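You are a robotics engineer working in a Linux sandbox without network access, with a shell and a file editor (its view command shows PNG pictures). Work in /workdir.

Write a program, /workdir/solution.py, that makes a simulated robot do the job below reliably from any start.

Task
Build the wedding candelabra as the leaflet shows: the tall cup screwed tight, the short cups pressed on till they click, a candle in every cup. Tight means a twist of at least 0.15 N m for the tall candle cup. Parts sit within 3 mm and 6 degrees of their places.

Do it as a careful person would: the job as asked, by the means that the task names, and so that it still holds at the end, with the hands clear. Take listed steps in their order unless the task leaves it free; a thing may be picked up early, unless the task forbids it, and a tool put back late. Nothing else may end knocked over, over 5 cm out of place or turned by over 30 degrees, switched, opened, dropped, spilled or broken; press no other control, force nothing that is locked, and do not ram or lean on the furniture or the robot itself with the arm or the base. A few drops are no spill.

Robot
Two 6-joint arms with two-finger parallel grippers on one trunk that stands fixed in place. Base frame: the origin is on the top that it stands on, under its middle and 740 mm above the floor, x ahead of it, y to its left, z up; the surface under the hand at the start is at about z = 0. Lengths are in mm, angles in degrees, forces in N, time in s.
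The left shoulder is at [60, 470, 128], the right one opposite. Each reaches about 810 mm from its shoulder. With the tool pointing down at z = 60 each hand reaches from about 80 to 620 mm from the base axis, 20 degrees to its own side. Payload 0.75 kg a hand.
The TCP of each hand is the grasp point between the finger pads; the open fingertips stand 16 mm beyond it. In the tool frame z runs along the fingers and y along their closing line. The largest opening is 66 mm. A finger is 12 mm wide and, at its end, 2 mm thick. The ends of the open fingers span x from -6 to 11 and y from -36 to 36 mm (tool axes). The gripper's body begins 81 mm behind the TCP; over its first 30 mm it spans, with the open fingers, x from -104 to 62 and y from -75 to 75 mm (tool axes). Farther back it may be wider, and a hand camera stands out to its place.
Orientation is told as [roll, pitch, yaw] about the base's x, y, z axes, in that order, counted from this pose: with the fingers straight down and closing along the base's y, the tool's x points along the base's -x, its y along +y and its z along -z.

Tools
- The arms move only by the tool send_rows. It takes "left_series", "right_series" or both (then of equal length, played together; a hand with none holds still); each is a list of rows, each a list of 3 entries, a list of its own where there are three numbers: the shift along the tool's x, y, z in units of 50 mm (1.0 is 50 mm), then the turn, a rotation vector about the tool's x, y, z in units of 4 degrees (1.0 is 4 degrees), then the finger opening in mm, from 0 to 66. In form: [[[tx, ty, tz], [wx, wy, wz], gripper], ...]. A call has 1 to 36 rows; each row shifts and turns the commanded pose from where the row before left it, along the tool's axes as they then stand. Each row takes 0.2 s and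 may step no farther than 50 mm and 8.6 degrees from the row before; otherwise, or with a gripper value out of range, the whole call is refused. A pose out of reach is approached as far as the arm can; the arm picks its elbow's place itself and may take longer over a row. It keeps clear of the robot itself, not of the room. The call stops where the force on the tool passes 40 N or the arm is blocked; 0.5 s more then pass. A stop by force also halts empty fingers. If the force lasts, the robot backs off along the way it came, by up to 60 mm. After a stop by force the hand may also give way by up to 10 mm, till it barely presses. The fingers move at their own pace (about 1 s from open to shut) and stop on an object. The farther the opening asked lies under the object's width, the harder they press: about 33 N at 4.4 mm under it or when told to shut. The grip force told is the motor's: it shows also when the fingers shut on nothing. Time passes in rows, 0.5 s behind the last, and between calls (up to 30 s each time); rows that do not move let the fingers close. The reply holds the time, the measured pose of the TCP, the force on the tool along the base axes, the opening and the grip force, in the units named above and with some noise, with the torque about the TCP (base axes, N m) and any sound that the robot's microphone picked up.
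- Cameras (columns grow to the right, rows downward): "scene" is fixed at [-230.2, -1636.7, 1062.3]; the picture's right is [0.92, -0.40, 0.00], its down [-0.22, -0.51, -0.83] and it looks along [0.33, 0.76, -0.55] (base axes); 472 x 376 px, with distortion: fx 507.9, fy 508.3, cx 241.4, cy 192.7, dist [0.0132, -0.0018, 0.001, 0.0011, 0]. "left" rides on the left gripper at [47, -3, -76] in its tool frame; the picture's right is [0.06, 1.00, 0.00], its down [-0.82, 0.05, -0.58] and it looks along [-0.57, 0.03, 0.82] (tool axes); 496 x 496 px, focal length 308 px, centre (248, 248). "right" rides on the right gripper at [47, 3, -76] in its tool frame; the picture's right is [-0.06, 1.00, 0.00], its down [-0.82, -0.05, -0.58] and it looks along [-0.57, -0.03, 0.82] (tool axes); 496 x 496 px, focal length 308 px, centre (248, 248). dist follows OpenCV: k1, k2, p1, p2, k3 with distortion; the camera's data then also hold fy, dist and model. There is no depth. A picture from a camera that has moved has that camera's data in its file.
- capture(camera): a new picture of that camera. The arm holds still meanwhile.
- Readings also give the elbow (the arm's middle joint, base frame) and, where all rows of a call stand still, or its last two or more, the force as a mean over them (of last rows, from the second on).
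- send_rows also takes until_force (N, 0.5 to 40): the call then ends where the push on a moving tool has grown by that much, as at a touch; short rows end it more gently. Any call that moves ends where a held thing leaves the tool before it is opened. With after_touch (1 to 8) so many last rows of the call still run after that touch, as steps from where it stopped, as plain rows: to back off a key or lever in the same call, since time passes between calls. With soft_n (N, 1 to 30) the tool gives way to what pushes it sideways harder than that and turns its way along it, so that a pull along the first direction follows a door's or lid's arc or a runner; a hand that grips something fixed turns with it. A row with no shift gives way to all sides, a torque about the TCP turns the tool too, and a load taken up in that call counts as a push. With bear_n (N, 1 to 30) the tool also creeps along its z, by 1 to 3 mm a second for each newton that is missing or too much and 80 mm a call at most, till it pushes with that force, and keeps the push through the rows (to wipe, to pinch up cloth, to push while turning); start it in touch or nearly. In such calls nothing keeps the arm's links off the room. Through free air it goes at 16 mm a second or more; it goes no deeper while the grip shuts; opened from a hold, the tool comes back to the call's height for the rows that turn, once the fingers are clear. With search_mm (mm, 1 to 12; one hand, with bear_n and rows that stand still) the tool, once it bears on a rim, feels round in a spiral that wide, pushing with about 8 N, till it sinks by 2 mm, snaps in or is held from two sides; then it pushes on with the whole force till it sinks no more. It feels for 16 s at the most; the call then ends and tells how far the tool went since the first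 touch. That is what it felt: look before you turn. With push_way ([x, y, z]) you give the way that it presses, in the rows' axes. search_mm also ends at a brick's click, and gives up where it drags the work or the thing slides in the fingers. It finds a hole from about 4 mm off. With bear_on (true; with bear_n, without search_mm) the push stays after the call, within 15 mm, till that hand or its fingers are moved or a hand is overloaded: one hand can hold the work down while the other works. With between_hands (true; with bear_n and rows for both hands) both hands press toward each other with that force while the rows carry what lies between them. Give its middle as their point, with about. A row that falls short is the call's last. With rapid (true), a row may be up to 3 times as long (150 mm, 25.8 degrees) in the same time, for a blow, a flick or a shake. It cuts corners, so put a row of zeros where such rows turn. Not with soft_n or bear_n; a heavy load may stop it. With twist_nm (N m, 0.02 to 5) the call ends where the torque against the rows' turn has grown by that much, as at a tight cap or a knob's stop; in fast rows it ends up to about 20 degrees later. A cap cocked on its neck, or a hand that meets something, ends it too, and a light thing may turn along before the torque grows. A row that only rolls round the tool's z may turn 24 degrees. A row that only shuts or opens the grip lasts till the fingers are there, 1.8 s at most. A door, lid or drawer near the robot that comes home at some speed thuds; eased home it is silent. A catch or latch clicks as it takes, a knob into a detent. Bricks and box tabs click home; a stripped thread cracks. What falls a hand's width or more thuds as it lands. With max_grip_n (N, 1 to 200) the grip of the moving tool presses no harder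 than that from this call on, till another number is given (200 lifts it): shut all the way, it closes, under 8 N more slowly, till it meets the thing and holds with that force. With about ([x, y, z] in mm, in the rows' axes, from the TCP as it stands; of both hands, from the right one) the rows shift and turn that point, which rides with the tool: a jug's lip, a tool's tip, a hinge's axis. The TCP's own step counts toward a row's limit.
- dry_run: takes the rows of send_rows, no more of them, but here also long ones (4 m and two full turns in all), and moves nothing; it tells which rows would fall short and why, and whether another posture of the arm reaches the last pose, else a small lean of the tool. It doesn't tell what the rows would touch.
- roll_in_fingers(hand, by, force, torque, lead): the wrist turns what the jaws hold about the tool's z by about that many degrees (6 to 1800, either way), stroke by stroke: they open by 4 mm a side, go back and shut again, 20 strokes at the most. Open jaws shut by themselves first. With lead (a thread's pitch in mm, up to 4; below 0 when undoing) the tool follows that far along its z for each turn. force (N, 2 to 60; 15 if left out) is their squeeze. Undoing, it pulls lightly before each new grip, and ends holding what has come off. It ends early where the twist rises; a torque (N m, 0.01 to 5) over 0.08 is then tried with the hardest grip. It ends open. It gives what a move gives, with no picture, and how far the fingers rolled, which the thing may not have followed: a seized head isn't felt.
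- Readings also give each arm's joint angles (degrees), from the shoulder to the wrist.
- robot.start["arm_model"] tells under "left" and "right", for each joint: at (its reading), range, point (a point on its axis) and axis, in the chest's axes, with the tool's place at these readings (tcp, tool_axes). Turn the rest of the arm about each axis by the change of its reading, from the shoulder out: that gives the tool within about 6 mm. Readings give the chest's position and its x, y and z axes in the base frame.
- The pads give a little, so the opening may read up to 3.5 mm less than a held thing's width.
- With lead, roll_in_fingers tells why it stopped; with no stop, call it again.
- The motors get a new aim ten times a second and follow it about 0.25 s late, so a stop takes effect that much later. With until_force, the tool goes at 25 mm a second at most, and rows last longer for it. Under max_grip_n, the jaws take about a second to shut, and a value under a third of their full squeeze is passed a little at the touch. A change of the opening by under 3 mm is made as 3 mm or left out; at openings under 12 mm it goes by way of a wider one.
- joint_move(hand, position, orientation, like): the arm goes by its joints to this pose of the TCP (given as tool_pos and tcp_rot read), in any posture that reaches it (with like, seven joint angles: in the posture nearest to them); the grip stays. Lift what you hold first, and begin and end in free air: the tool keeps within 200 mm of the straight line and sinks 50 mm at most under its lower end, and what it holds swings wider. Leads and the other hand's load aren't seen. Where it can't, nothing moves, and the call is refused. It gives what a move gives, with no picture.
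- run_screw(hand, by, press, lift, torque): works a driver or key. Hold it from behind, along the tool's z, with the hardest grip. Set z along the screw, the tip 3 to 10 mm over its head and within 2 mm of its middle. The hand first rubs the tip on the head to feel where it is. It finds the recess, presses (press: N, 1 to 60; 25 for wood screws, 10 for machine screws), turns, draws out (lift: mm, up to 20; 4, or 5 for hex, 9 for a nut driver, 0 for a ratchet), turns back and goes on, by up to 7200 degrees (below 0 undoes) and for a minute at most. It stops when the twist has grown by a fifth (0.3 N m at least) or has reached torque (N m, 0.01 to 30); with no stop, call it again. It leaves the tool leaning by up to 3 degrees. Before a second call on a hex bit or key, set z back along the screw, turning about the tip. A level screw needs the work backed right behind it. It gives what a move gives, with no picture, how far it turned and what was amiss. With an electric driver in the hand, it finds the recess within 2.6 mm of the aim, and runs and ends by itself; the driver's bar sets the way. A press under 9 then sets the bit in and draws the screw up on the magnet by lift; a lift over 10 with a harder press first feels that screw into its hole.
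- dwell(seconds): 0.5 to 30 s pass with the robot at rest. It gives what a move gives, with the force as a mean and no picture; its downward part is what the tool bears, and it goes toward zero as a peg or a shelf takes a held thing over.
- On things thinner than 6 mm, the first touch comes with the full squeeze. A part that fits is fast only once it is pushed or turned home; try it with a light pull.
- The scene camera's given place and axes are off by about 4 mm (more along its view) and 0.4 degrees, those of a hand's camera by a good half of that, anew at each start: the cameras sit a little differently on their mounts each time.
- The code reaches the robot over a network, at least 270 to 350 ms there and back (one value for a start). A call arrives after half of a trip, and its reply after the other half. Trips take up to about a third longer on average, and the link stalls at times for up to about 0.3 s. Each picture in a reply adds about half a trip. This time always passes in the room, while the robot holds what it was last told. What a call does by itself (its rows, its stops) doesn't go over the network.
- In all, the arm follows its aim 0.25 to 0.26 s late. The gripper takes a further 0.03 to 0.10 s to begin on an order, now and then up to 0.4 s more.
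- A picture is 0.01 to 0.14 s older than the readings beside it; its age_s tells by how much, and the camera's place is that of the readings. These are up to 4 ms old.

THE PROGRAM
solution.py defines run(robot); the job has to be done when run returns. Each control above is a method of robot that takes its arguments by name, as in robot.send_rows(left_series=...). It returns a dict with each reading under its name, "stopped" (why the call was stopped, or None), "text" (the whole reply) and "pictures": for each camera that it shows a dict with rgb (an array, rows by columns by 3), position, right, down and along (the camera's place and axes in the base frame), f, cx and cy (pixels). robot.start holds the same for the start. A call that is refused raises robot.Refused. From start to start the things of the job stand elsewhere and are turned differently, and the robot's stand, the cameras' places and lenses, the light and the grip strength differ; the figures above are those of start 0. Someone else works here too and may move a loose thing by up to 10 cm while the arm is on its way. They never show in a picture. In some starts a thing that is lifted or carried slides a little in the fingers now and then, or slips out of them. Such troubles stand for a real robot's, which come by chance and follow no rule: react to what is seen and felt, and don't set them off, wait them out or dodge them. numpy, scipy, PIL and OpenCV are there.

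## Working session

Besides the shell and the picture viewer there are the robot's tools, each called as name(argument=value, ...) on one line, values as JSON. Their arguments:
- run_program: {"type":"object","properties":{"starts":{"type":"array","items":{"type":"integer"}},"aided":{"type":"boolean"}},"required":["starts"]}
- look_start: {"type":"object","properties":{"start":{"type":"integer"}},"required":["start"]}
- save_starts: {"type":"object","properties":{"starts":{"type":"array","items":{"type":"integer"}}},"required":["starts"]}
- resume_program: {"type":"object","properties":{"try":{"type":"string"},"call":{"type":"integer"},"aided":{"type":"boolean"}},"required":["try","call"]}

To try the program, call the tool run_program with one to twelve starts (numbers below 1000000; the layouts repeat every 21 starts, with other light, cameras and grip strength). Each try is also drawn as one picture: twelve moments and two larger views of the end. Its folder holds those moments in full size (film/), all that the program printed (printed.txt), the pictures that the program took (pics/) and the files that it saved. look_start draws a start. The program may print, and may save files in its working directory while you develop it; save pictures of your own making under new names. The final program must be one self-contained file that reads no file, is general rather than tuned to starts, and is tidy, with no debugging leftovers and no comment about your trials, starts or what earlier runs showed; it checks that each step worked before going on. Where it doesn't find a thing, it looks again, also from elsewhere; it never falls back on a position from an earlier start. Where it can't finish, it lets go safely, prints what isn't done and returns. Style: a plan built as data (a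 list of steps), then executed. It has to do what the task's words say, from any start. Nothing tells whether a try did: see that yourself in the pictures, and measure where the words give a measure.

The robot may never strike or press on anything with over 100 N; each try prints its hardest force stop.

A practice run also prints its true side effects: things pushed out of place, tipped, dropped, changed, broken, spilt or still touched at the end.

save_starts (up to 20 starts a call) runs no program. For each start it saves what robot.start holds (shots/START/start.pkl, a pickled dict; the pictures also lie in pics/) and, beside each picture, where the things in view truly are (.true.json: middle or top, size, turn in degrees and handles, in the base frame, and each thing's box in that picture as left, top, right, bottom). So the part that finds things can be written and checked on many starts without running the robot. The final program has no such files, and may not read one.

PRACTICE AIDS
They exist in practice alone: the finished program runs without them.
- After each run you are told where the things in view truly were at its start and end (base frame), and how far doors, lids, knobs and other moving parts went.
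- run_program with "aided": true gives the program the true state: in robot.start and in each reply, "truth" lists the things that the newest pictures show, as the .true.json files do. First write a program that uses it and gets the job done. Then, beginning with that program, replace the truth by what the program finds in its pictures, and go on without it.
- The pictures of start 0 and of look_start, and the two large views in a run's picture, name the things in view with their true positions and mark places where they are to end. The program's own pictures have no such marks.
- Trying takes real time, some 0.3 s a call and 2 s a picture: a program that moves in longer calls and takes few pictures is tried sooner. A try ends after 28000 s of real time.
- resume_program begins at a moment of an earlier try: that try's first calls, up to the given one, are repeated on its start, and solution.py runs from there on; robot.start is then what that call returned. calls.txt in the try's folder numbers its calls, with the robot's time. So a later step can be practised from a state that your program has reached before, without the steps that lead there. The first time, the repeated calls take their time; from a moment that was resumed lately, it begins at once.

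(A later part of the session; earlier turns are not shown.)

```bash
cd /workdir && cat src/80_skills.py
```

```text
# ---------------------------------------------------------------- handling

# how a part may shift and turn in the fingers, in the tool's axes: as it is gripped, and when it slides
GRIPPED, SLID = (1.5, 0.6, 1.5, 0.3, 0.6, 0.5), (2, 0.6, 2.5, 0.6, 3, 0.6)
SLIDES = list(product((0, 5, 10, 15), (-7, 0, 7)))      # how far it may have sunk and turned
# where a part that does not go in, or that sticks, is tried next; x points away from the shoulder
FEELS = np.vstack([MIDDLE, circle(0.9, 0, 5, 180), circle(1.8, 0, 8, 180)])
SHAKES = np.vstack([(-1.3, 0, 0), MIDDLE, circle(1.3, 0, 3, 120), circle(2.4, 0, 4, 180)])
TIGHT, STROKE = 0.22, 135


def lower(arm, goal, stride=6.0):
    """Brings the tool straight down through free air, in steps that correct its drift."""
    height, free = arm.goal[2, 3] - goal[2, 3], None
    for step, height in enumerate(np.linspace(height, 0, int(max(height, 0) / stride) + 2)[1:]):
        if step:
            arm.learn()
        arm.follow([shift(z=height) @ goal])
        free = arm.support if free is None else min(free, arm.support) if step > 1 else arm.support
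        if arm.support > free + 9:
            raise Trouble("the hand meets something on its way down")


def rise(arm, height, stride=5.0):
    poses = shift(z=np.linspace(0, height, int(height / stride) + 2)[1:]) @ arm.goal
    arm.follow([pose for pose in poses if arm.reaches(pose)] or [arm.goal])


def close_on(bench, arm, thing, grip):
    """Comes down over a part, looks at it once more and shuts the fingers on it; grip is in the part's frame."""
    shape = thing.shape
    above = shift(z=shape.height - shape.grip_height + 35)
    arm.failed.append(thing.pose @ grip)
    bench.travel(arm, above @ thing.pose @ grip)
    arm.set_fingers(opening_for(shape))
    pose, quality = fit_loose(thing, [arm.look()], bench.standing(thing))
    if quality < 0.33:
        bench.lose(thing)
        raise Trouble(f"the {shape.name} is not where it was")
    thing.pose, grasp = pose, pose @ grip
    arm.follow([shift(z=-8) @ above @ grasp])
    arm.align(MIDDLE, grasp[:2, 3], 1.2)
    lower(arm, grasp, stride=8)
    for _ in range(3):
        if arm.miss()[2] > 1.5:
            arm.learn(1.0)
            arm.follow([grasp])
    arm.align(MIDDLE, grasp[:2, 3], 0.9)
    arm.set_fingers(0, SQUEEZE[shape])
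    if not arm.grips(shape):
        arm.set_fingers(opening_for(shape))
        bench.lose(thing)
        raise Trouble(f"the fingers do not shut on the {shape.name}")
    arm.failed.pop()


def take(bench, move):
    arm, thing = move.arm, move.thing
    close_on(bench, arm, thing, move.spin @ move.grip)
    pose = inv(arm.pose) @ thing.pose @ move.spin
    thing.pose = shift(y=-apply(pose, move.grip[:3, 3])[1]) @ pose
    arm.held = thing
    rise(arm, lift_for(thing.shape), stride=4)


def sight_held(arm):
    """Looks how the part lies in the fingers, in case it has slid; returns the view, without the part."""
    def refit(pose, spread):
        return fit(thing.shape, pose, [view], spread, pivot=inv(pose) @ view.tool)

    view, thing = arm.look(), arm.held
    pose, quality = refit(view.tool @ thing.pose, GRIPPED)
    slides = [refit(shift(z=-sunk) @ view.tool @ turn("y", turned) @ thing.pose, SLID) for sunk, turned in SLIDES]
    other, rival = refit(best_of(slides)[0], SLID)
    if max(quality, rival) < 0.3 or not arm.grips(thing.shape):
        raise Trouble(f"the {thing.shape.name} is not seen in the fingers")
    pose = other if rival > quality + 0.08 else pose
    thing.pose = inv(view.tool) @ pose
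    view.cover(thing.shape, pose)
    return view


def vantages(bench, arm, view, above, guide):
    """Two tool poses near the one above the seat, from which the camera sees the guide past the part in the hand."""
    ahead = turn("z", yaw_of(above) + 180)
    offsets = np.array(list(product((-90, -65, -40, -20, 0, 20, 40), (-100, -70, -45, -25, 0, 25, 45, 70, 100), (0, 25))), float)
    poses = shift(*apply(ahead, offsets).T) @ above
    points = apply(guide.pose, guide.shape.edges(apply(inv(guide.pose), (above @ arm.mount)[:3, 3]))[0])
    points = np.vstack([points + step for step in circle(5, 0, 4)])
    shown = np.array([view.shows(view.pixels(apply(inv(pose @ arm.mount), points))).mean() for pose in poses])
    free = arm.reaches(poses) & (bench.room(arm, poses, arm.gap, bench.standing(), arm.held) > 12)
    merit = np.where(free, shown - norm(offsets) / 250, -np.inf)
    first = merit.argmax()
    second = np.where(norm(offsets[:, :2] - offsets[first, :2]) > 40, merit, -np.inf).argmax()
    return [poses[i] for i in (second, first) if free[i] and shown[i] > 0.3]


def sight_seat(bench, arm, step):
    """Brings the part over its place and measures that place, by the parts that guide it there."""
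    def guide_at(shape, z):
        return Thing(shape, shift(*seat[:2, 3], z + seat[2, 3] - step.seat[2, 3]) @ turn("z", yaw_of(seat)))

    seat, views = bench.seat(step), []
    view = sight_held(arm)
    place = easiest_turn(bench, arm, seat, step.entry)
    if place is None:
        raise Trouble(f"the {step.shape.name} cannot be put in as it is held")
    above = shift(z=step.entry + 24) @ place @ inv(arm.held.pose)
    for pose in vantages(bench, arm, view, above, guide_at(*step.guides[0])) + [above]:
        bench.travel(arm, pose)
        views.append(sight_held(arm))
    spin, found = inv(seat) @ place, []
    for shape, z in step.guides:
        guide, spread = guide_at(shape, z), 1.0 if found else 3.5
        pose, quality = fit(shape, guide.pose, views, (spread, spread, 0.6, 0, 0, 0), found)
        if quality < 0.35:
            raise Trouble(f"the {shape.name} is not seen where the {step.shape.name} belongs")
        seat = pose @ inv(guide.pose) @ seat
        found.append(Thing(shape, pose))
    return seat @ spin


def height_over(arm, place):
    return (arm.pose @ arm.held.pose)[2, 3] - place[2, 3]


def dip(arm, place, height, free, push):
    """Lowers the part by the shoulder alone, which keeps it from drifting; says whether it got down to the height."""
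    step = -2.0 / arm.slope(LIFT, arm.held.pose[:3, 3])[2]
    arm.turn_only({LIFT: step})
    for _ in range(12):
        if height_over(arm, place) < height or arm.support > free + push:
            break
        arm.drive([arm.aim + step * np.eye(6)[LIFT]])
    return height_over(arm, place) < height


def sink(arm, place, free, push, floor=-7.0):
    """Lowers the part till it bears with the push, or to the floor; returns how far above its place it is then."""
    goal = place @ inv(arm.held.pose)
    aim = height_over(arm, place)
    while aim > floor - 12 and height_over(arm, place) > floor:
        aim -= 4.0 if aim > floor + 16 else 2.0
        arm.follow([shift(z=aim) @ goal])
        if arm.support > free + push:
            break
    return height_over(arm, place)


def insert(arm, place, gates, rest):
    """Threads the part over or into its counterpart, which narrows at each of the gates' heights.

    It is to come to rest no higher than given.
    """
    name, bottom, goal = arm.held.shape.name, arm.held.pose[:3, 3], place @ inv(arm.held.pose)
    outward = turn("z", polar(arm.side, goal)[0])
    lower(arm, shift(z=gates[0] + 4) @ goal, stride=5)
    free = arm.support
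    for gate, following in zip(gates, gates[1:] + (None,)):
        for offset in apply(outward, FEELS):
            arm.align(bottom, (place[:3, 3] + offset)[:2], 0.5)
            if dip(arm, place, max(gate - 3, rest), free, 5):
                break
            arm.follow([shift(z=gate + height) @ goal for height in (3, 6, 8)])
            arm.follow([shift(*offset) @ shift(z=gate + 3) @ goal])
        else:
            raise Trouble(f"the {name} does not go in")
        floor = following + 4 if following else -7
        height = sink(arm, place, free, 6, floor)
        for offset in apply(outward, SHAKES):
            if height < max(floor, rest):
                break
            arm.follow([shift(z=height + 6) @ goal])
            arm.align(bottom, (place[:3, 3] + offset)[:2], 0.6, tries=3)
            height = sink(arm, shift(*offset) @ place, free, 6, floor)
        if height > max(floor, rest):
            raise Trouble(f"the {name} sticks {height:.0f} mm above its place")
    if height < floor:
        raise Trouble(f"the {name} meets nothing in its place")


def press_home(bench, cup):
    """Pushes the cup straight down with a fingertip on either side of its rim, harder and harder, till it clicks."""
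    if any(arm.clicked for arm in bench.arms.values()):
        return
    arm, tips = bench.arms["right"], np.array([7.0, 0, 16])
    rim = shift(*apply(cup.pose, (0, 0, cup.shape.height)))
    goals = rim @ tool_axes(polar(arm.side, rim)[0], np.arange(6, 30, 2)) @ shift(*-tips)
    goal = goals[arm.reaches(shift(z=32) @ goals).argmax()]
    bench.travel(arm, shift(z=24) @ goal)
    arm.set_fingers(25.5)
    lower(arm, shift(z=6) @ goal)
    free = arm.support
    arm.align(tips, cup.xy, 0.6)
    for depth in range(-3, 18, 3):
        arm.follow([shift(z=-depth) @ goal])
        if arm.support > free + 5 or (depth > 0 and arm.miss()[2] > 5):
            break
    arm.aim, arm.heading = arm.joints, np.eye(6)[LIFT]
    for push in range(6, 60, 3):
        if arm.clicked or arm.support > free + 30:
            break
        arm.drive([arm.aim], push)
        arm.learn(0.6, (ELBOW, WRIST))
    arm.turn_only({})
    arm.goal = arm.pose
    rise(arm, 35)
    if not arm.clicked:
        raise Trouble(f"the {cup.shape.name} does not click")


def screw_tight(bench, cup):
    """Turns the cup down its thread, stroke by stroke, till it bears the twist that counts as tight."""
    arm, frictions = bench.arms["right"], [0.06]
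    cup.pose = shift(*cup.pose[:3, 3]) @ turn("z", polar(arm.side, cup.pose)[0])
    close_on(bench, arm, cup, shift(z=cup.shape.grip_height - 5) @ tool_axes(0))
    arm.turn_only({})
    for _ in range(14):
        arm.roll_to(STROKE, twist_nm=TIGHT)
        if np.degrees(arm.aim[ROLL]) > STROKE - 1:
            frictions.append(arm.twisting)
        elif bears_twist(arm, np.median(frictions) + TIGHT):
            cup.pose[2, 3] = POST_TOP
            return step_back(arm, cup.shape)
        arm.set_fingers(release_for(cup.shape))
        arm.roll_to(-STROKE)
        arm.set_fingers(0)
        if not arm.grips(cup.shape):
            break
    step_back(arm, cup.shape)
    raise Trouble(f"the {cup.shape.name} does not get tight")


def bears_twist(arm, torque):
    """Turns on in small steps; says whether the twist rises to the torque."""
    for _ in range(16):
        arm.roll_to(np.degrees(arm.aim[ROLL]) + 0.5)
        if arm.twisting > torque:
            return True
    return False


def step_back(arm, shape):
    arm.turn_only({})
    arm.set_fingers(release_for(shape))
    arm.goal = arm.pose
    rise(arm, shape.height - shape.grip_height + 35)


def let_go(arm, pose):
    thing, arm.held = arm.held, None
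    thing.pose = pose
    step_back(arm, thing.shape)


def set_down(bench, arm, place):
    shape = arm.held.shape
    bench.travel(arm, shift(z=35) @ place @ inv(arm.held.pose))
    with suppress(Trouble):
        sight_held(arm)
    lower(arm, shift(z=8) @ place @ inv(arm.held.pose))
    if sink(arm, place, arm.support, 3) > 3:
        raise Trouble(f"the {shape.name} does not come down on the table")
    let_go(arm, place)


def put_aside(bench, arm):
    """Sets what the arm holds down on a free spot nearby."""
    for spot in bench.free_spots(arm.held.shape, arm.pose[:2, 3], most=30):
        place = easiest_turn(bench, arm, spot, 25)
        if place is not None:
            return set_down(bench, arm, place)
    raise Trouble(f"there is no free spot for the {arm.held.shape.name}")
```

```bash
cd /workdir && cat src/90_plan.py && cat dev/tail_dev.py dev/tail_all.py
```

```text
# ---------------------------------------------------------------- the steps

@dataclass(eq=False)
class Step:
    name: str
    shape: Shape
    seat: np.ndarray            # where the part belongs, in the plinth's frame
    guides: list                # (shape, height) of what it is aimed at, the coarser one first
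    gates: tuple                # the heights above its seat at which the way in narrows
    rest: float = 2.5           # how far above its seat it may come to rest, before it is fastened
    tilts: tuple = None         # the tilts at which it may be held, if not all will do
    prepare: Callable = None
    twirl: float = 0.0          # the turn it is given before it is let go, to start its thread
    fasten: Callable = None

    @property
    def entry(self):
        return self.gates[0]


def first_step_with(shape):
    return next(step for step in PLAN if step.shape is shape)


def relay(bench, move):
    take(bench, move)
    set_down(bench, move.arm, move.place)


def stand_up(bench, thing):
    """Sets a part that has fallen over on its foot again, if a hand can get at it."""
    for _ in range(2):
        move = thing.lies and plan_righting(bench, thing)
        if move:
            relay(bench, move)


def make_room(bench):
    """Moves aside the parts that the hands could not take any more once the candelabra's arms are on."""
    for thing in [thing for shape in (TALL_CUP, SHORT_CUP, DISH, CANDLE) for thing in bench.loose(shape)]:
        shape, step = thing.shape, first_step_with(thing.shape)
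        last = max(i for i, other in enumerate(PLAN) if other.shape is (SHORT_CUP if shape is CANDLE else shape))
        bulk = [Thing(other.shape, bench.seat(other)).bulk for other in PLAN[:last + 1] if other not in bench.mounted]
        costs = [hardship(bench, arm, thing.pose @ spins_of(shape) @ grip, lift_for(shape), opening_for(shape),
                          bench.standing(thing), bulk).min() + cost
                 for arm in bench.arms.values() for grip, cost in grips_on(thing, step.tilts or TILTS[shape])]
        if min(costs) > (8 if shape is CANDLE else 4):
            move = plan_relay(bench, thing, bench.seat(step), step.entry, step.tilts, bulk[:1])
            if move:
                relay(bench, move)


def clear_round(bench, thing):
    """Moves away a close neighbour of a part that no hand can get at."""
    neighbours = [other for shape in PARTS for other in bench.loose(shape) if 0 < norm(other.xy - thing.xy) < 150]
    for other in sorted(neighbours, key=lambda other: norm(other.xy - thing.xy)):
        step = first_step_with(other.shape)
        move = plan_relay(bench, other, bench.seat(step), step.entry, step.tilts, [(*thing.xy, 110, 0)])
        if move:
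            return relay(bench, move)


def fetch(bench, step):
    """Takes up a part for the step; one that is badly placed for it is first brought to a better spot."""
    def direct(things):
        return cheapest(plan_move(bench, thing, bench.seat(step), step.entry, SHOULDER, step.tilts) for thing in things)

    for thing in bench.standing():
        stand_up(bench, thing)
    left = [thing for thing in bench.things if thing.shape is step.shape and not thing.placed]
    if not left:
        raise Trouble(f"no {step.shape.name} is to be seen")
    things = bench.loose(step.shape)
    move = direct(things)
    if move is None or move.cost > 8:
        detour = cheapest(plan_relay(bench, thing, bench.seat(step), step.entry, step.tilts) for thing in things[:2])
        if detour and (move is None or detour.cost + 3 < move.cost):
            relay(bench, detour)
            move = direct([detour.thing])
    if move is None:
        clear_round(bench, left[0])
        bench.lose(left[0])
        raise Trouble(f"no hand can bring a {step.shape.name} to its place")
    take(bench, move)


def put_in(bench, arm, step):
    thing = arm.held
    place = sight_seat(bench, arm, step)
    for other in bench.arms.values():
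        other.clicked = False
    insert(arm, place, step.gates, step.rest)
    pose = shift(z=max(height_over(arm, place) - 1, 0)) @ place
    if step.twirl:
        arm.turn_only({})
        arm.roll_to(step.twirl)
    bench.mounted[step], thing.placed = thing, True
    let_go(arm, pose)


def confirm(bench, thing):
    """Looks whether a part stands in its place: from where the nearer hand is, and failing that from above."""
    arm = min(bench.arms.values(), key=lambda arm: norm(arm.pose[:2, 3] - thing.xy))
    for look in (lambda: [arm.look()], lambda: bench.orbit(bench.arms["right"], np.r_[thing.xy, 110], OVERVIEW)):
        spread = (1.2, 1.2, 1.2, 0, 0, 2 * bool(thing.shape.period))
        pose, quality = fit(thing.shape, thing.pose, look(), spread, bench.standing(thing))
        if quality > 0.4:
            thing.pose = pose
            return
    bench.lose(thing)
    raise Trouble(f"the {thing.shape.name} is not seen in its place")


def mount(bench, step):
    """Does what is left to do of a step."""
    if step not in bench.mounted:
        if not bench.holder:
            if step.prepare:
                step.prepare(bench)
            fetch(bench, step)
        put_in(bench, bench.holder, step)
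    confirm(bench, bench.mounted[step])
    if step.fasten:
        step.fasten(bench, bench.mounted[step])
        confirm(bench, bench.mounted[step])


def back_off(bench):
    """After trouble: notes whether a part has left the fingers, and lifts the hands."""
    for arm in bench.arms.values():
        if arm.held:
            arm.set_fingers(0)
            if arm.gap < 10:
                arm.held.pose = arm.pose
                bench.lose(arm.held)
                arm.held = None
        elif arm.opening < 10 < arm.gap:
            arm.set_fingers(arm.gap + 9)
        arm.goal = arm.pose
        rise(arm, max(230 - arm.goal[2, 3], 0))


def look_round(bench):
    """Surveys the work place; failing that, from other stations."""
    for turned in (0, -8, 8):
        try:
            return bench.survey(turned)
        except Trouble as trouble:
            print(f"looking round: {trouble}")
    raise Trouble("the work place cannot be made out")


def carry_out(bench, step):
    """Tries a step till it is done. A part that is still held gets one more try before all is looked at anew."""
    for attempt in range(7):
        try:
            if attempt:
                back_off(bench)
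                if not (attempt % 2 and bench.holder and bench.holder.held.shape is step.shape):
                    if bench.holder:
                        put_aside(bench, bench.holder)
                    bench.resight_stand()
                    bench.search()
            return mount(bench, step)
        except Trouble as trouble:
            print(f"{step.name}: {trouble}")
    raise Trouble(f"the {step.name} cannot be put in its place")


# ---------------------------------------------------------------- the plan

HUB = POST_TOP - 14
ARMS = {name: shift(*ARM_ENDS[i]) for name, i in (("far", 0), ("left", 1), ("right", 3), ("near", 2))}
CUPS = [(name, end, SHORT_CUP, HUB + STEP_TOP) for name, end in ARMS.items()]
CUPS.insert(2, ("middle", shift(), TALL_CUP, POST_TOP))
PLAN = [
    Step("rose ring", RING, shift(z=PLINTH_TOP), [(POST, 0)], (STUD_TOP - PLINTH_TOP, 8)),
    Step("column", COLUMN, shift(z=DOME_TOP), [(POST, 0)], (STUD_TOP - DOME_TOP, POST_TOP - DOME_TOP), rest=5),
    Step("crosspiece", CROSSPIECE, shift(z=HUB), [(COLUMN, DOME_TOP), (POST, 0)], (STUD_TOP - HUB, POST_TOP - HUB),
         prepare=make_room),
    Step("tall cup", TALL_CUP, shift(z=POST_TOP), [(CROSSPIECE, HUB)], (STUD_TOP - POST_TOP,), rest=10, tilts=(0,),
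         prepare=Bench.resight_stand, twirl=STROKE, fasten=screw_tight),
    *[Step(f"{name} drip dish", DISH, end @ shift(z=HUB + PAN_TOP), [(ARM_END, HUB)],
           (PIN_TOP - PAN_TOP, STEP_TOP - PAN_TOP), prepare=Bench.resight_stand if name == "far" else None)
      for name, end in ARMS.items()],
    *[Step(f"{name} short cup", SHORT_CUP, end @ shift(z=HUB + STEP_TOP), [(DISH, HUB + PAN_TOP), (ARM_END, HUB)],
           (PIN_TOP - STEP_TOP,), rest=7, tilts=(10, 0, 20), fasten=press_home) for name, end in ARMS.items()],
    *[Step(f"{name} candle", CANDLE, end @ shift(z=z + cup.height - 22), [(cup, z)], (22,), rest=6)
      for name, end, cup, z in CUPS],
]


def run(robot):
    bench, steps = Bench(robot), list(PLAN)
    try:
        look_round(bench)
        while steps:
            carry_out(bench, steps[0])
            steps.pop(0)
    except Trouble as trouble:
        print(f"Giving up: {trouble}. Not done: {', '.join(step.name for step in steps)}.")
        with suppress(Trouble):
            back_off(bench)
            if bench.holder:
                put_aside(bench, bench.holder)
    for arm in bench.arms.values():
        with suppress(Trouble):
            bench.park(arm)
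# ---- development harness
import pickle,time,os,traceback,base64,zlib
np.set_printoptions(suppress=True,precision=1,linewidth=220,floatmode='fixed')
class DEV: calls=0;raw=[];log=None;n=0;truth=None;quiet=True;views=[]
def say(*a):
    if DEV.log is None: DEV.log=open('log.txt','w')
    print(*a,file=DEV.log,flush=True)
class Spy:
    def __init__(s,robot): s._r=robot;s.start=robot.start;s.Refused=robot.Refused;DEV.truth=robot.start.get('truth')
    def __getattr__(s,name):
        def f(**k):
            r=getattr(s._r,name)(**k);DEV.calls+=1
            if r.get('truth'): DEV.truth=r['truth']
            return r
        return f
SKIP=('left_','right_','chest','clock','right joints allow','left joints allow');_call=Arm.call
def call(self,control,**k):
    t=_call(self,control,**k);r=self.reply;s=self.side
    DEV.raw.append((DEV.calls,s,control,self.command.copy(),self.goal.copy(),{a[len(s)+1:]:b for a,b in r.items() if a.startswith(s)},r['clock'],self.held and self.held.shape.name,self.heading.copy()))
    extra={a:b for a,b in k.items() if 'series' not in a and control!='joint_move'};n=len(k.get(s+'_series',[]))
    odd=control not in('send_rows','joint_move') or r['stopped'] or any(not l.startswith(SKIP) for l in t.split('\n') if l.strip()) and control=='send_rows' 
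    if not DEV.quiet or odd:
        pt=self.held.pose[:3,3] if self.held else MIDDLE;az=turn('z',-np.degrees(self.joints[0]))
        say(f'#{DEV.calls} {s[0]} n{n} at',apply(self.pose,pt),'miss',apply(az,self.miss(pt)),'F',apply(az,r[s+'_contact_force']),'S%.1f'%self.support,'gap',self.gap,('q6 %.1f cmd %.1f Mz %.2f'%(np.degrees(self.joints[5]),np.degrees(inverse(s,self.command)[5]),r[s+'_moment'][2]) if abs(r[s+'_moment'][2])>.2 or 'twist_nm' in k else ''),extra or '',('\n     '+' '.join(l for l in t.split('\n') if not l.startswith(SKIP))[:420]) if odd else '')
    return t
Arm.call=call
_identify,_sight_held=identify,sight_held
def identify(shape,guess,lying,views,others):
    quiet,DEV.quiet=DEV.quiet,True;t,q=_identify(shape,guess,lying,views,others);DEV.quiet=quiet
    if not quiet and q>.35:
        say('   identify',shape.name,'lying' if lying else '','->',t.shape.name,'q%.2f'%q,t.xy,'lean %.0f'%lean_of(t.pose))
        if q>.5: fit(t.shape,t.pose,nearest_views(views,shape,guess),(0,)*6)
    return t,q
def sight_held(arm):
    quiet,DEV.quiet=DEV.quiet,True;before=arm.held.pose
    try: v=_sight_held(arm)
    finally: DEV.quiet=quiet
    if not quiet:
        d=untwist(arm.held.pose@inv(before))
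        say(f'#{DEV.calls} held',arm.held.shape.name,'moved',d,'SLID' if norm(d[:3])>4 or norm(d[3:])>4 else '','q',' '.join('%.2f'%q for q in (DEV.qs[-14],DEV.qs[-1])))
    return v
DEV.qs=[]
_fit=fit
def fit(shape,pose,views,spread,others=(),pivot=np.eye(4)):
    p,q=_fit(shape,pose,views,spread,others,pivot);DEV.qs.append(q)
    if not DEV.quiet and views:
        DEV.n+=1;say(f'   fit{DEV.n} {shape.name} q{q:.2f} d',untwist(inv(pose@pivot)@p@pivot),'at',p[:3,3],f'lean {lean_of(p):.1f} yaw {yaw_of(p):.1f}')
        ims=[]
        for v in views[:3]:
            im=cv2.resize(v.image,None,fx=2,fy=2,interpolation=cv2.INTER_CUBIC)
            P,_=shape.edges(apply(inv(p),v.camera[:3,3]));u=v.project(apply(p,P))
            if not len(u): continue
            for (x,y),o in zip((u+.5)*2-.5,v.shows(u)):
                if 0<=x<990 and 0<=y<990: im[int(y+.5),int(x+.5)]=(0,255,255) if o else (255,0,0)
            u=u.clip(0,495);h=int(np.clip(np.ptp(u,axis=0).max()*.6+15,50,248));x,y=np.int32(np.clip((u.min(0)+u.max(0))/2,h,496-h))*2
            ims.append(cv2.resize(im[y-2*h:y+2*h,x-2*h:x+2*h],(400,400),interpolation=cv2.INTER_AREA))
        if ims: cv2.imwrite(f'fit{DEV.n:03d}.jpg',np.hstack(ims)[...,::-1],[1,92])
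        DEV.views.append((DEV.n,shape.name,pose,p,q,[(v.arm.side,v.joints,v.gap,getattr(v,'number',None)) for v in views],spread,pivot))
    return p,q
_look=Arm.look
def look(self):
    v=_look(self);v.number=DEV.calls
    if not DEV.quiet and DEV.truth:
        p=self.pose[:2,3];T=sorted(DEV.truth,key=lambda t:norm(np.array(t['centre'][:2])-p))[:3]
        say(f'#{DEV.calls} look',*[(t['name'][-10:],t['centre'],t['yaw'],t['tilt']) for t in T])
    return v
Arm.look=look
NAMES={s.name:s for s in(SLAB,RACK,*PARTS)}
def state_of(b,**more):
    return dict(calls=DEV.calls,arms={k:dict({n:getattr(a,n) for n in a.__dict__ if n not in('robot','reply','held','side')},held=a.held and b.things.index(a.held)) for k,a in b.arms.items()},
        things=[(t.shape.name,t.pose,t.placed) for t in b.things],P=np.float16(b.clutter.points),mounted={PLAN.index(s):b.things.index(t) for s,t in b.mounted.items()},spots=b.spots,**more)
def save(b,name,**more):
    pickle.dump(state_of(b,**more),open(f'state_{name}.pkl','wb'));say(f'== state {name} at call {DEV.calls}')
def restore(robot,d):
    b=Bench.__new__(Bench);b.things=[Thing(NAMES[n],p,f) for n,p,f in d['things']];b.plinth=b.things[0];b.spots=d['spots'];b.arms={};b.lost=[]
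    for k,v in d['arms'].items():
        a=b.arms[k]=Arm.__new__(Arm);a.clicked=False;a.failed=[];a.__dict__.update(v,robot=robot,side=k,reply=robot.start);a.held=v['held'] and b.things[v['held']]
    b.clutter=Clutter(np.float64(d['P']),[]);b.mounted={PLAN[i]:b.things[j] for i,j in d['mounted'].items()}
    DEV.calls=d['calls'];return b
def begin(robot):
    robot=Spy(robot)
    if 'STATE' in globals(): b=restore(robot,pickle.loads(zlib.decompress(base64.b64decode(STATE))))
    else:
        b=Bench(robot);t=time.process_time();look_round(b);say('survey',[sum(t.shape is s for t in b.things) for s in PARTS],'cpu %.0f'%(time.process_time()-t),'clock',b.arms['left'].reply['clock']);save(b,'survey')
    DEV.quiet=False;return b
def finish(): pickle.dump((DEV.raw,DEV.views),open('raw.pkl','wb'))
def wrap_fn(name,fmt):
    f=globals()[name]
    def g(*a,**k):
        say('>>',name,fmt(*a,**k) if fmt else '');return f(*a,**k)
    g.__name__=name;globals()[name]=g
wrap_fn('take',lambda b,m:f"{m.thing.shape.name} {m.arm.side} {m.thing.pose[:3,3]} {polar(m.arm.side,m.thing.pose@m.spin@m.grip)} -> {polar(m.arm.side,m.place@m.grip)} cost {m.cost:.1f}")
wrap_fn('insert',lambda a,p,g,r:f"{a.held.shape.name} {p[:3,3]} held {untwist(a.held.pose@tool_axes(0))}")
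wrap_fn('let_go',lambda a,p:f"{a.held.shape.name} at {p[:3,3]} off {(a.pose@a.held.pose)[:3,3]-p[:3,3]}")
for n in('set_down','back_off','press_home','sight_seat','screw_tight','confirm','put_aside'): wrap_fn(n,None)
for s in PLAN:
    if s.fasten: s.fasten=globals()[s.fasten.__name__]
_print=print
def print(*a,**k):
    if 'file' not in k: say('!!',*a)
    _print(*a,**k)
_carry,_run,_survey=carry_out,run,Bench.survey
def carry_out(b,step):
    i=PLAN.index(step)
    if step in b.mounted or i>=LAST: return
    say('STEP',i,step.name,'clock',max(a.reply['clock'] for a in b.arms.values()));_carry(b,step);save(b,str(i))
def run(robot):
    global Bench
    try:
        b=begin(robot);b.survey=lambda t:None;keep=Bench;Bench=lambda r:b
        _run(robot)
    except Exception as e: say(traceback.format_exc());_print('EXC',repr(e))
    finish()
LAST=99
```

```bash
cd /workdir && cat src/60_bench.py
```

```text
# ---------------------------------------------------------------- what stands on the table

PARTS = {RING: 1, CROSSPIECE: 1, COLUMN: 1, TALL_CUP: 1, SHORT_CUP: 4, DISH: 4, CANDLE: 5}
ROBOT_BULK = [(*at[:2], radius, top) for at in SHOULDER.values() for radius, top in ((105, 22), (62, 160))]
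ROBOT_BULK += [(0, 0, 52, 62), (0, 0, 38, 105), (0, 0, 32, 600)]
# azimuth and radius about the shoulder, and tilt: from there the cameras see the whole work place
STATIONS = {"right": [(-75, 250, -20), (-25, 250, -20), (25, 250, -20), (70, 250, -20), (75, 400, -5), (50, 420, -5),
                      (25, 420, -5), (0, 400, -5), (-30, 400, -5)],
            "left": [(-30, 300, -10), (-55, 300, -15), (-78, 300, -10), (-75, 440, -5), (-55, 440, -5), (-35, 440, -5)]}
PARKED = {"right": (-20, 300, 280, 0, 0, 0), "left": (10, 300, 280, 0, 0, 0)}
# yaw, tilt, distance and roll of views round a point
NEAR_ORBIT = [(0, 0, 290, 0), (45, 0, 300, 0), (80, 10, 290, 0), (40, 30, 350, 0), (0, 35, 390, 0), (-40, 30, 350, 0),
              (-80, 10, 290, 0), (-45, -10, 290, 0), (0, -20, 280, 0), (0, 5, 320, 20), (0, 5, 320, -20)]
OVERVIEW = [(20, 20, 300, 0), (-20, 20, 300, 0), (0, 35, 320, 0)]
FAR_ORBIT = [(0, 35, 430, 0), (20, 40, 470, 0), (-20, 40, 470, 0), (0, 48, 580, 0), (15, 45, 560, 0), (-15, 45, 560, 0)]


def hand_balls(gap):
    """Balls (x, y, z, radius) in the tool frame that together fill the hand; the fingers' ends come first."""
    balls = []
    for z in (15, 8, 0, -10, -20, -32, -45, -58):
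        radius = min(1 + (16 - z) / 4, 11)
        for x in np.linspace(-2 - 0.37 * (16 - z) + radius, 9 + 0.18 * (16 - z) - radius, 3):
            balls += [(x, sign * (gap / 2 + radius), z, radius) for sign in (-1, 1)]
    balls += [(x, y, -96, 15) for x in (-22, 0, 22) for y in range(-60, 61, 20)]
    balls += [(x, y, -96, 15) for x in (-45, -67, -89) for y in (-20, 0, 20)]
    balls += [(52, y, -84, 22) for y in (-10, 10)]
    return np.array(balls + [(0, 0, z, 42) for z in (-130, -165, -200)])


def looking_at(side, point, yaw, tilt, distance, roll):
    azimuth = polar(side, shift(*point))[0]
    return (shift(*point) @ tool_axes(azimuth + yaw, tilt) @ turn("x", roll)
            @ shift(0.23 * distance - 47, 0, 76 - 0.973 * distance))


class Clutter:
    """Whatever else stands about, as the distance to it from any point."""
    CELL, LOW, SIZE = 5.0, np.array([-250.0, -900.0, 0.0]), (210, 320, 80)

    def __init__(self, points, things):
        for x, y, radius, top in np.vstack([thing.bulk for thing in things] + [ROBOT_BULK]):
            points = points[(norm(points[:, :2] - (x, y)) > radius + 14) | (points[:, 2] > top + 30)]
        cells = np.int32((points - self.LOW) / self.CELL)
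        cells = cells[((cells >= (0, 0, 4)) & (cells < self.SIZE)).all(1)]
        filled = np.zeros(self.SIZE, bool)
        filled[tuple(cells.T)] = True
        labels, _ = ndimage.label(ndimage.binary_dilation(filled), np.ones((3, 3, 3)))
        filled &= (np.bincount(labels[filled], minlength=1) >= 35)[labels]
        self.points = self.LOW + (np.argwhere(filled) + 0.5) * self.CELL
        levels = np.arange(self.SIZE[2])
        filled = levels < ndimage.grey_closing((filled * (levels + 1)).max(2), 7)[..., None]
        filled[0, 0, 0] = True
        self.distances = np.float32(ndimage.distance_transform_edt(~filled) - 0.5) * self.CELL

    def distance(self, points):
        cells = np.int32((points - self.LOW) / self.CELL).clip(0, np.array(self.SIZE) - 1)
        return self.distances[tuple(np.moveaxis(cells, -1, 0))]


class Bench:
    """The arms, the things that they know of, and the ways between them."""

    def __init__(self, robot):
        self.arms = {side: Arm(robot, side) for side in SHOULDER}
        self.things, self.lost, self.mounted = [], [], {}
        self.plinth = self.clutter = self.spots = None

    @property
    def holder(self):
        return next((arm for arm in self.arms.values() if arm.held), None)

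    def built(self, shape):
        return next((thing for thing in self.things if thing.placed and thing.shape is shape), None)

    def missing(self, shape):
        return PARTS[shape] - sum(thing.shape is shape for thing in self.things)

    def seat(self, step):
        """Where a step's part belongs; once the crosspiece is on, that is reckoned from it."""
        cross = self.built(CROSSPIECE)
        return (squared(cross.pose, self.plinth.pose) if cross else self.plinth.pose) @ step.seat

    def lose(self, thing):
        self.things.remove(thing)
        self.lost.append(thing)
        self.mounted = {step: other for step, other in self.mounted.items() if other is not thing}

    def loose(self, shape):
        """The parts of a kind that stand ready on the table."""
        return [thing for thing in self.things if thing.shape is shape and not thing.placed and not thing.lies]

    def standing(self, *left_out):
        held = [arm.held for arm in self.arms.values()]
        return [thing for thing in self.things if thing not in held and thing not in left_out]

    def beside(self, place, *left_out):
        """The standing things, except the round ones stacked right under a place."""
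        return [thing for thing in self.standing(*left_out)
                if thing.shape.period or not thing.placed or norm(thing.xy - place[:2, 3]) > 12]

    # ---- room

    def room(self, arm, poses, gap, things, carried=None, bulk=()):
        """For each tool pose, how far the hand, the forearm and what is carried stay from everything."""
        balls = hand_balls(gap)
        if carried:
            points = apply(carried.pose, carried.shape.underside)
            balls = np.vstack([balls, np.c_[points, np.zeros(len(points))]])
        centres = np.einsum("nij,mj->nmi", poses[:, :3, :3], balls[:, :3]) + poses[:, None, :3, 3]
        waist, shoulder = np.degrees(inverse(arm.side, poses).T[:2])
        elbow = (turn("z", waist) @ turn("y", shoulder))[:, :3, :3] @ (ELBOW_OFFSET, 0, UPPER_ARM) + SHOULDER[arm.side]
        wrist = poses[:, :3, 3] - HAND * poses[:, :3, 2]
        forearm = wrist[:, None] + (elbow - wrist)[:, None] * np.array([0.15, 0.3, 0.45, 0.6])[:, None]
        centres, radii = np.hstack([centres, forearm]), np.r_[balls[:, 3], [32] * 4]
        x, y, z = np.moveaxis(centres, -1, 0)
        room = z + 16 * (np.arange(len(radii)) < 24)
        if self.clutter:
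            room = np.minimum(room, self.clutter.distance(centres))
        for u, v, radius, top in np.vstack([thing.bulk for thing in things] + [ROBOT_BULK] + list(bulk)):
            room = np.minimum(room, np.hypot(np.maximum(np.hypot(x - u, y - v) - radius, 0), np.maximum(z - top, 0)))
        return (room - radii).min(1)

    def free_spots(self, shape, wanted, bulk=(), most=10):
        """Bare places on the table for a part, the roomiest ones near the wanted point first."""
        taken = np.vstack([thing.bulk for thing in self.standing()] + [ROBOT_BULK] + list(bulk))
        room = np.minimum((norm(self.spots[:, None] - taken[:, :2]) - taken[:, 2]).min(1),
                          self.clutter.distance(np.c_[self.spots, np.full(len(self.spots), 10.0)]))
        room -= max(np.hypot(x, y) + radius for x, y, radius, _ in shape.bulk)
        merit = np.where(room > 5, np.minimum(room, 60) - 0.15 * norm(self.spots - wanted), -np.inf)
        for _ in range(most):
            if merit.max() > -np.inf:
                spot = self.spots[merit.argmax()]
                merit[norm(self.spots - spot) < 30] = -np.inf
                yield shift(*spot)

    def route(self, arm, start, goal, gap, things, carried, least):
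        """Corners (polar values) of a way with room to spare: up, in, round the shoulder, out and down."""
        def way_up(values, height, radius):
            """Straight up as far as the arm reaches, along the edge of its reach to the height, in to the radius."""
            upward = np.linspace(values, np.r_[values[:2], max(values[2], height), values[3:]], 40)
            inward = np.linspace(upward[-1], np.r_[values[0], 300, upward[-1, 2:]], 40)
            up = upward[max(np.argmin(np.r_[arm.reaches(from_polar(arm.side, upward)), False]) - 1, 0)]
            top = inward[arm.reaches(from_polar(arm.side, inward)).argmax()]
            return [up, top, np.r_[top[0], np.clip(top[1], 170, radius), top[2:]]]

        start, end = polar(arm.side, start), polar(arm.side, goal)
        best_room, best = least, None
        ways = sorted(product([0] + list(range(100, 401, 40)), (900, 480, 400, 320)),
                      key=lambda way: max(way[0], start[2], end[2]) + max(max(start[1], end[1]) - way[1], 0))
        for way in ways:
            corners = way_up(start, *way) + way_up(end, *way)[::-1]
            poses = np.vstack([sweep(arm.side, a, b, 14) for a, b in zip(corners, corners[1:])])
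            if (arm.reaches(poses) | (norm(poses[:, :3, 3] - goal[:3, 3]) < 1)).all():
                room = self.room(arm, poses, gap, things, carried).min()
                if room > best_room:
                    best_room, best = room, [start] + corners + [end]
                if room > 22:
                    break
        return best

    def travel(self, arm, goal):
        for other in self.arms.values():
            if other is not arm:
                self.park(other)
        self.go(arm, goal)

    def park(self, arm):
        parked = from_polar(arm.side, PARKED[arm.side])
        if norm(arm.goal[:3, 3] - parked[:3, 3]) > 150:
            self.go(arm, parked)

    def go(self, arm, goal):
        corners = self.route(arm, arm.goal, goal, max(arm.gap, arm.opening), self.standing(), arm.held, least=1)
        if corners is None:
            raise Trouble(f"the {arm.side} arm finds no clear way")
        legs = [sweep(arm.side, a, b, 26 if arm.held else 33, eased=True) for a, b in zip(corners, corners[1:])
                if norm(b - a) > 0.01]
        arm.lag = arm.lag / 2
        arm.follow(np.vstack(legs + [goal[None]]))

    def views_from(self, arm, poses, most=None):
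        views = []
        for pose in poses:
            if len(views) != most and arm.reaches(pose) and self.room(arm, pose[None], OPEN, self.standing())[0] > 30:
                self.travel(arm, pose)
                views.append(arm.look())
        return views

    # ---- finding things

    def pairs(self, arm, turned):
        """Two views side by side from each of the arm's stations."""
        stations = [from_polar(arm.side, (azimuth + turned, radius, 265, 0, tilt, 0))
                    for azimuth, radius, tilt in STATIONS[arm.side]]
        pairs = [self.views_from(arm, [station @ shift(y=-20), station @ shift(y=20)]) for station in stations]
        return [pair for pair in pairs if len(pair) == 2]

    def orbit(self, arm, point, views, lowest=200, most=None):
        poses = [looking_at(arm.side, point, *view) for view in views]
        return self.views_from(arm, [pose for pose in poses if pose[2, 3] > lowest], most)

    def survey(self, turned):
        """Calibrates the arms, and finds the plinth, the parts and what else is in the way."""
        right, left = self.arms["right"], self.arms["left"]
        for arm in (right, left):
            arm.errors = np.zeros_like(arm.errors)
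            arm.anchor()
        pairs = self.pairs(right, turned)
        found = [spot for view, _ in pairs for spot in Mosaic([view], TABLE_LOW, TABLE_HIGH).spot(SLAB, 1, least=0.45)]
        if not found:
            raise Trouble("the plinth is not to be seen")
        plinth = Thing(SLAB, squared(best_of(found)[0], np.eye(4)), placed=True)
        views = self.orbit(right, np.r_[plinth.xy, PLINTH_TOP], NEAR_ORBIT)
        left_pairs = self.pairs(left, turned)
        views += self.orbit(left, np.r_[plinth.xy, PLINTH_TOP], FAR_ORBIT)
        dishes = Mosaic([view for view, _ in left_pairs], (60, -100), (400, 260)).spot(DISH, 3, least=0.6)
        for pose, _ in sorted(dishes, key=lambda spot: norm(spot[0][:2, 3] - (200, 200)))[:1]:
            views += self.orbit(left, pose[:3, 3] + (0, 0, 35), NEAR_ORBIT, lowest=225)
        pairs += left_pairs
        views += [view for pair in pairs for view in pair]
        calibrate(views, plinth)
        for arm in self.arms.values():
            arm.goal = arm.true_pose(arm.aim)
        self.plinth, self.things = plinth, [plinth]
        mosaic = Mosaic(views, TABLE_LOW, TABLE_HIGH)
        self.add_parts(mosaic, fallen=False)
        candles = np.array([candle.xy for candle in self.loose(CANDLE)])
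        if len(candles) > 1:
            x, y = np.linalg.svd(candles - candles.mean(0))[2][0]
            self.things.append(Thing(RACK, shift(*candles.mean(0)) @ turn("z", np.degrees(np.arctan2(y, x)))))
        self.clutter = Clutter(np.vstack([stereo_points(*pair) for pair in pairs]), self.things)
        wood = ndimage.uniform_filter(mosaic.layer("wood", 0.0), 25)
        spots = mosaic.grid[::8, ::8][wood[::8, ::8] > 0.6]
        self.spots = spots[(abs(spots - (300, plinth.xy[1] / 2 - 100)) < (190, 330)).all(1)]
        self.search()

    def resight_stand(self):
        """Measures anew how the plinth stands, with all that is on it."""
        def move_to(pose):
            motion = pose @ inv(self.plinth.pose)
            for thing in self.things:
                if thing.placed:
                    thing.pose = motion @ thing.pose

        def refit(thing):
            return fit(thing.shape, thing.pose, views, (3, 3, 0, 0, 0, 3), self.standing(thing))

        known, marker = self.plinth.pose, self.built(RING) or self.plinth
        views = self.orbit(self.arms["right"], np.r_[self.plinth.xy, 80], OVERVIEW)
        found = [refit(self.plinth)]
        for pose, _ in Mosaic(views, marker.xy - 220, marker.xy + 220).spot(marker.shape, 1, marker.pose[2, 3]):
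            move_to(squared(pose, known))
            found.append(refit(self.plinth))
        pose, quality = best_of(found)
        move_to(pose if quality > 0.35 else known)
        cross = self.built(CROSSPIECE)
        if cross:
            pose, quality = refit(cross)
            cross.pose = pose if quality > 0.45 else cross.pose

    def search(self):
        """Looks for missing parts: round the places where they were last seen, then all over the table."""
        def look_round_at(xy):
            arm = self.arms["left" if xy[1] > 30 else "right"]
            views = self.orbit(arm, np.r_[xy, 10], NEAR_ORBIT[:9:2] + NEAR_ORBIT[1:9:2] + FAR_ORBIT, most=5)
            self.add_parts(Mosaic(views, xy - 190, xy + 190))

        known = list(self.things)
        while self.lost:
            look_round_at(self.lost.pop().xy)
        if any(map(self.missing, PARTS)):
            pairs = [pair for arm in self.arms.values() for pair in self.pairs(arm, turned=-10)]
            for thing in self.add_parts(Mosaic([view for pair in pairs for view in pair], TABLE_LOW, TABLE_HIGH))[:4]:
                if self.missing(thing.shape):
                    look_round_at(thing.xy)
        self.clutter = Clutter(self.clutter.points, [thing for thing in self.things if thing not in known])

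    def is_vacant(self, xy, radius, in_rack):
        """Whether no known thing takes up this place on the table. Only slim bulk is true to its thing."""
        taken = np.vstack([thing.bulk for thing in self.standing()
                           if thing.pose[2, 3] < 80 and not (in_rack and thing.shape is RACK)])
        return (norm(taken[:, :2] - xy) - taken[:, 2] > np.where(taken[:, 2] < 28, radius, -5)).all()

    def add_parts(self, mosaic, fallen=True):
        """Adds the missing parts that the views show; returns those that leave doubt, the likeliest first."""
        doubtful = []
        for shape in filter(self.missing, PARTS):
            found = [identify(shape, guess, lying, mosaic.views, self.standing())
                     for lying in {False, fallen and shape in SLENDER} for guess in mosaic.guesses(shape, lying)
                     if self.is_vacant(guess[:2, 3], 0, guess[2, 3] > 0)]
            for thing, quality in sorted(found, key=lambda result: -result[1]):
                radius, in_rack = (0, False) if thing.lies else (0.37 * shape.width, thing.pose[2, 3] > RACK_FLOOR / 2)
                if thing.shape is shape and self.missing(shape) and self.is_vacant(thing.xy, radius, in_rack):
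                    if quality > (0.45 if shape is RING else 0.6):
                        self.things.append(thing)
                    elif quality > 0.35:
                        doubtful.append((thing, quality))
        return [thing for thing, _ in sorted(doubtful, key=lambda result: -result[1])]
```

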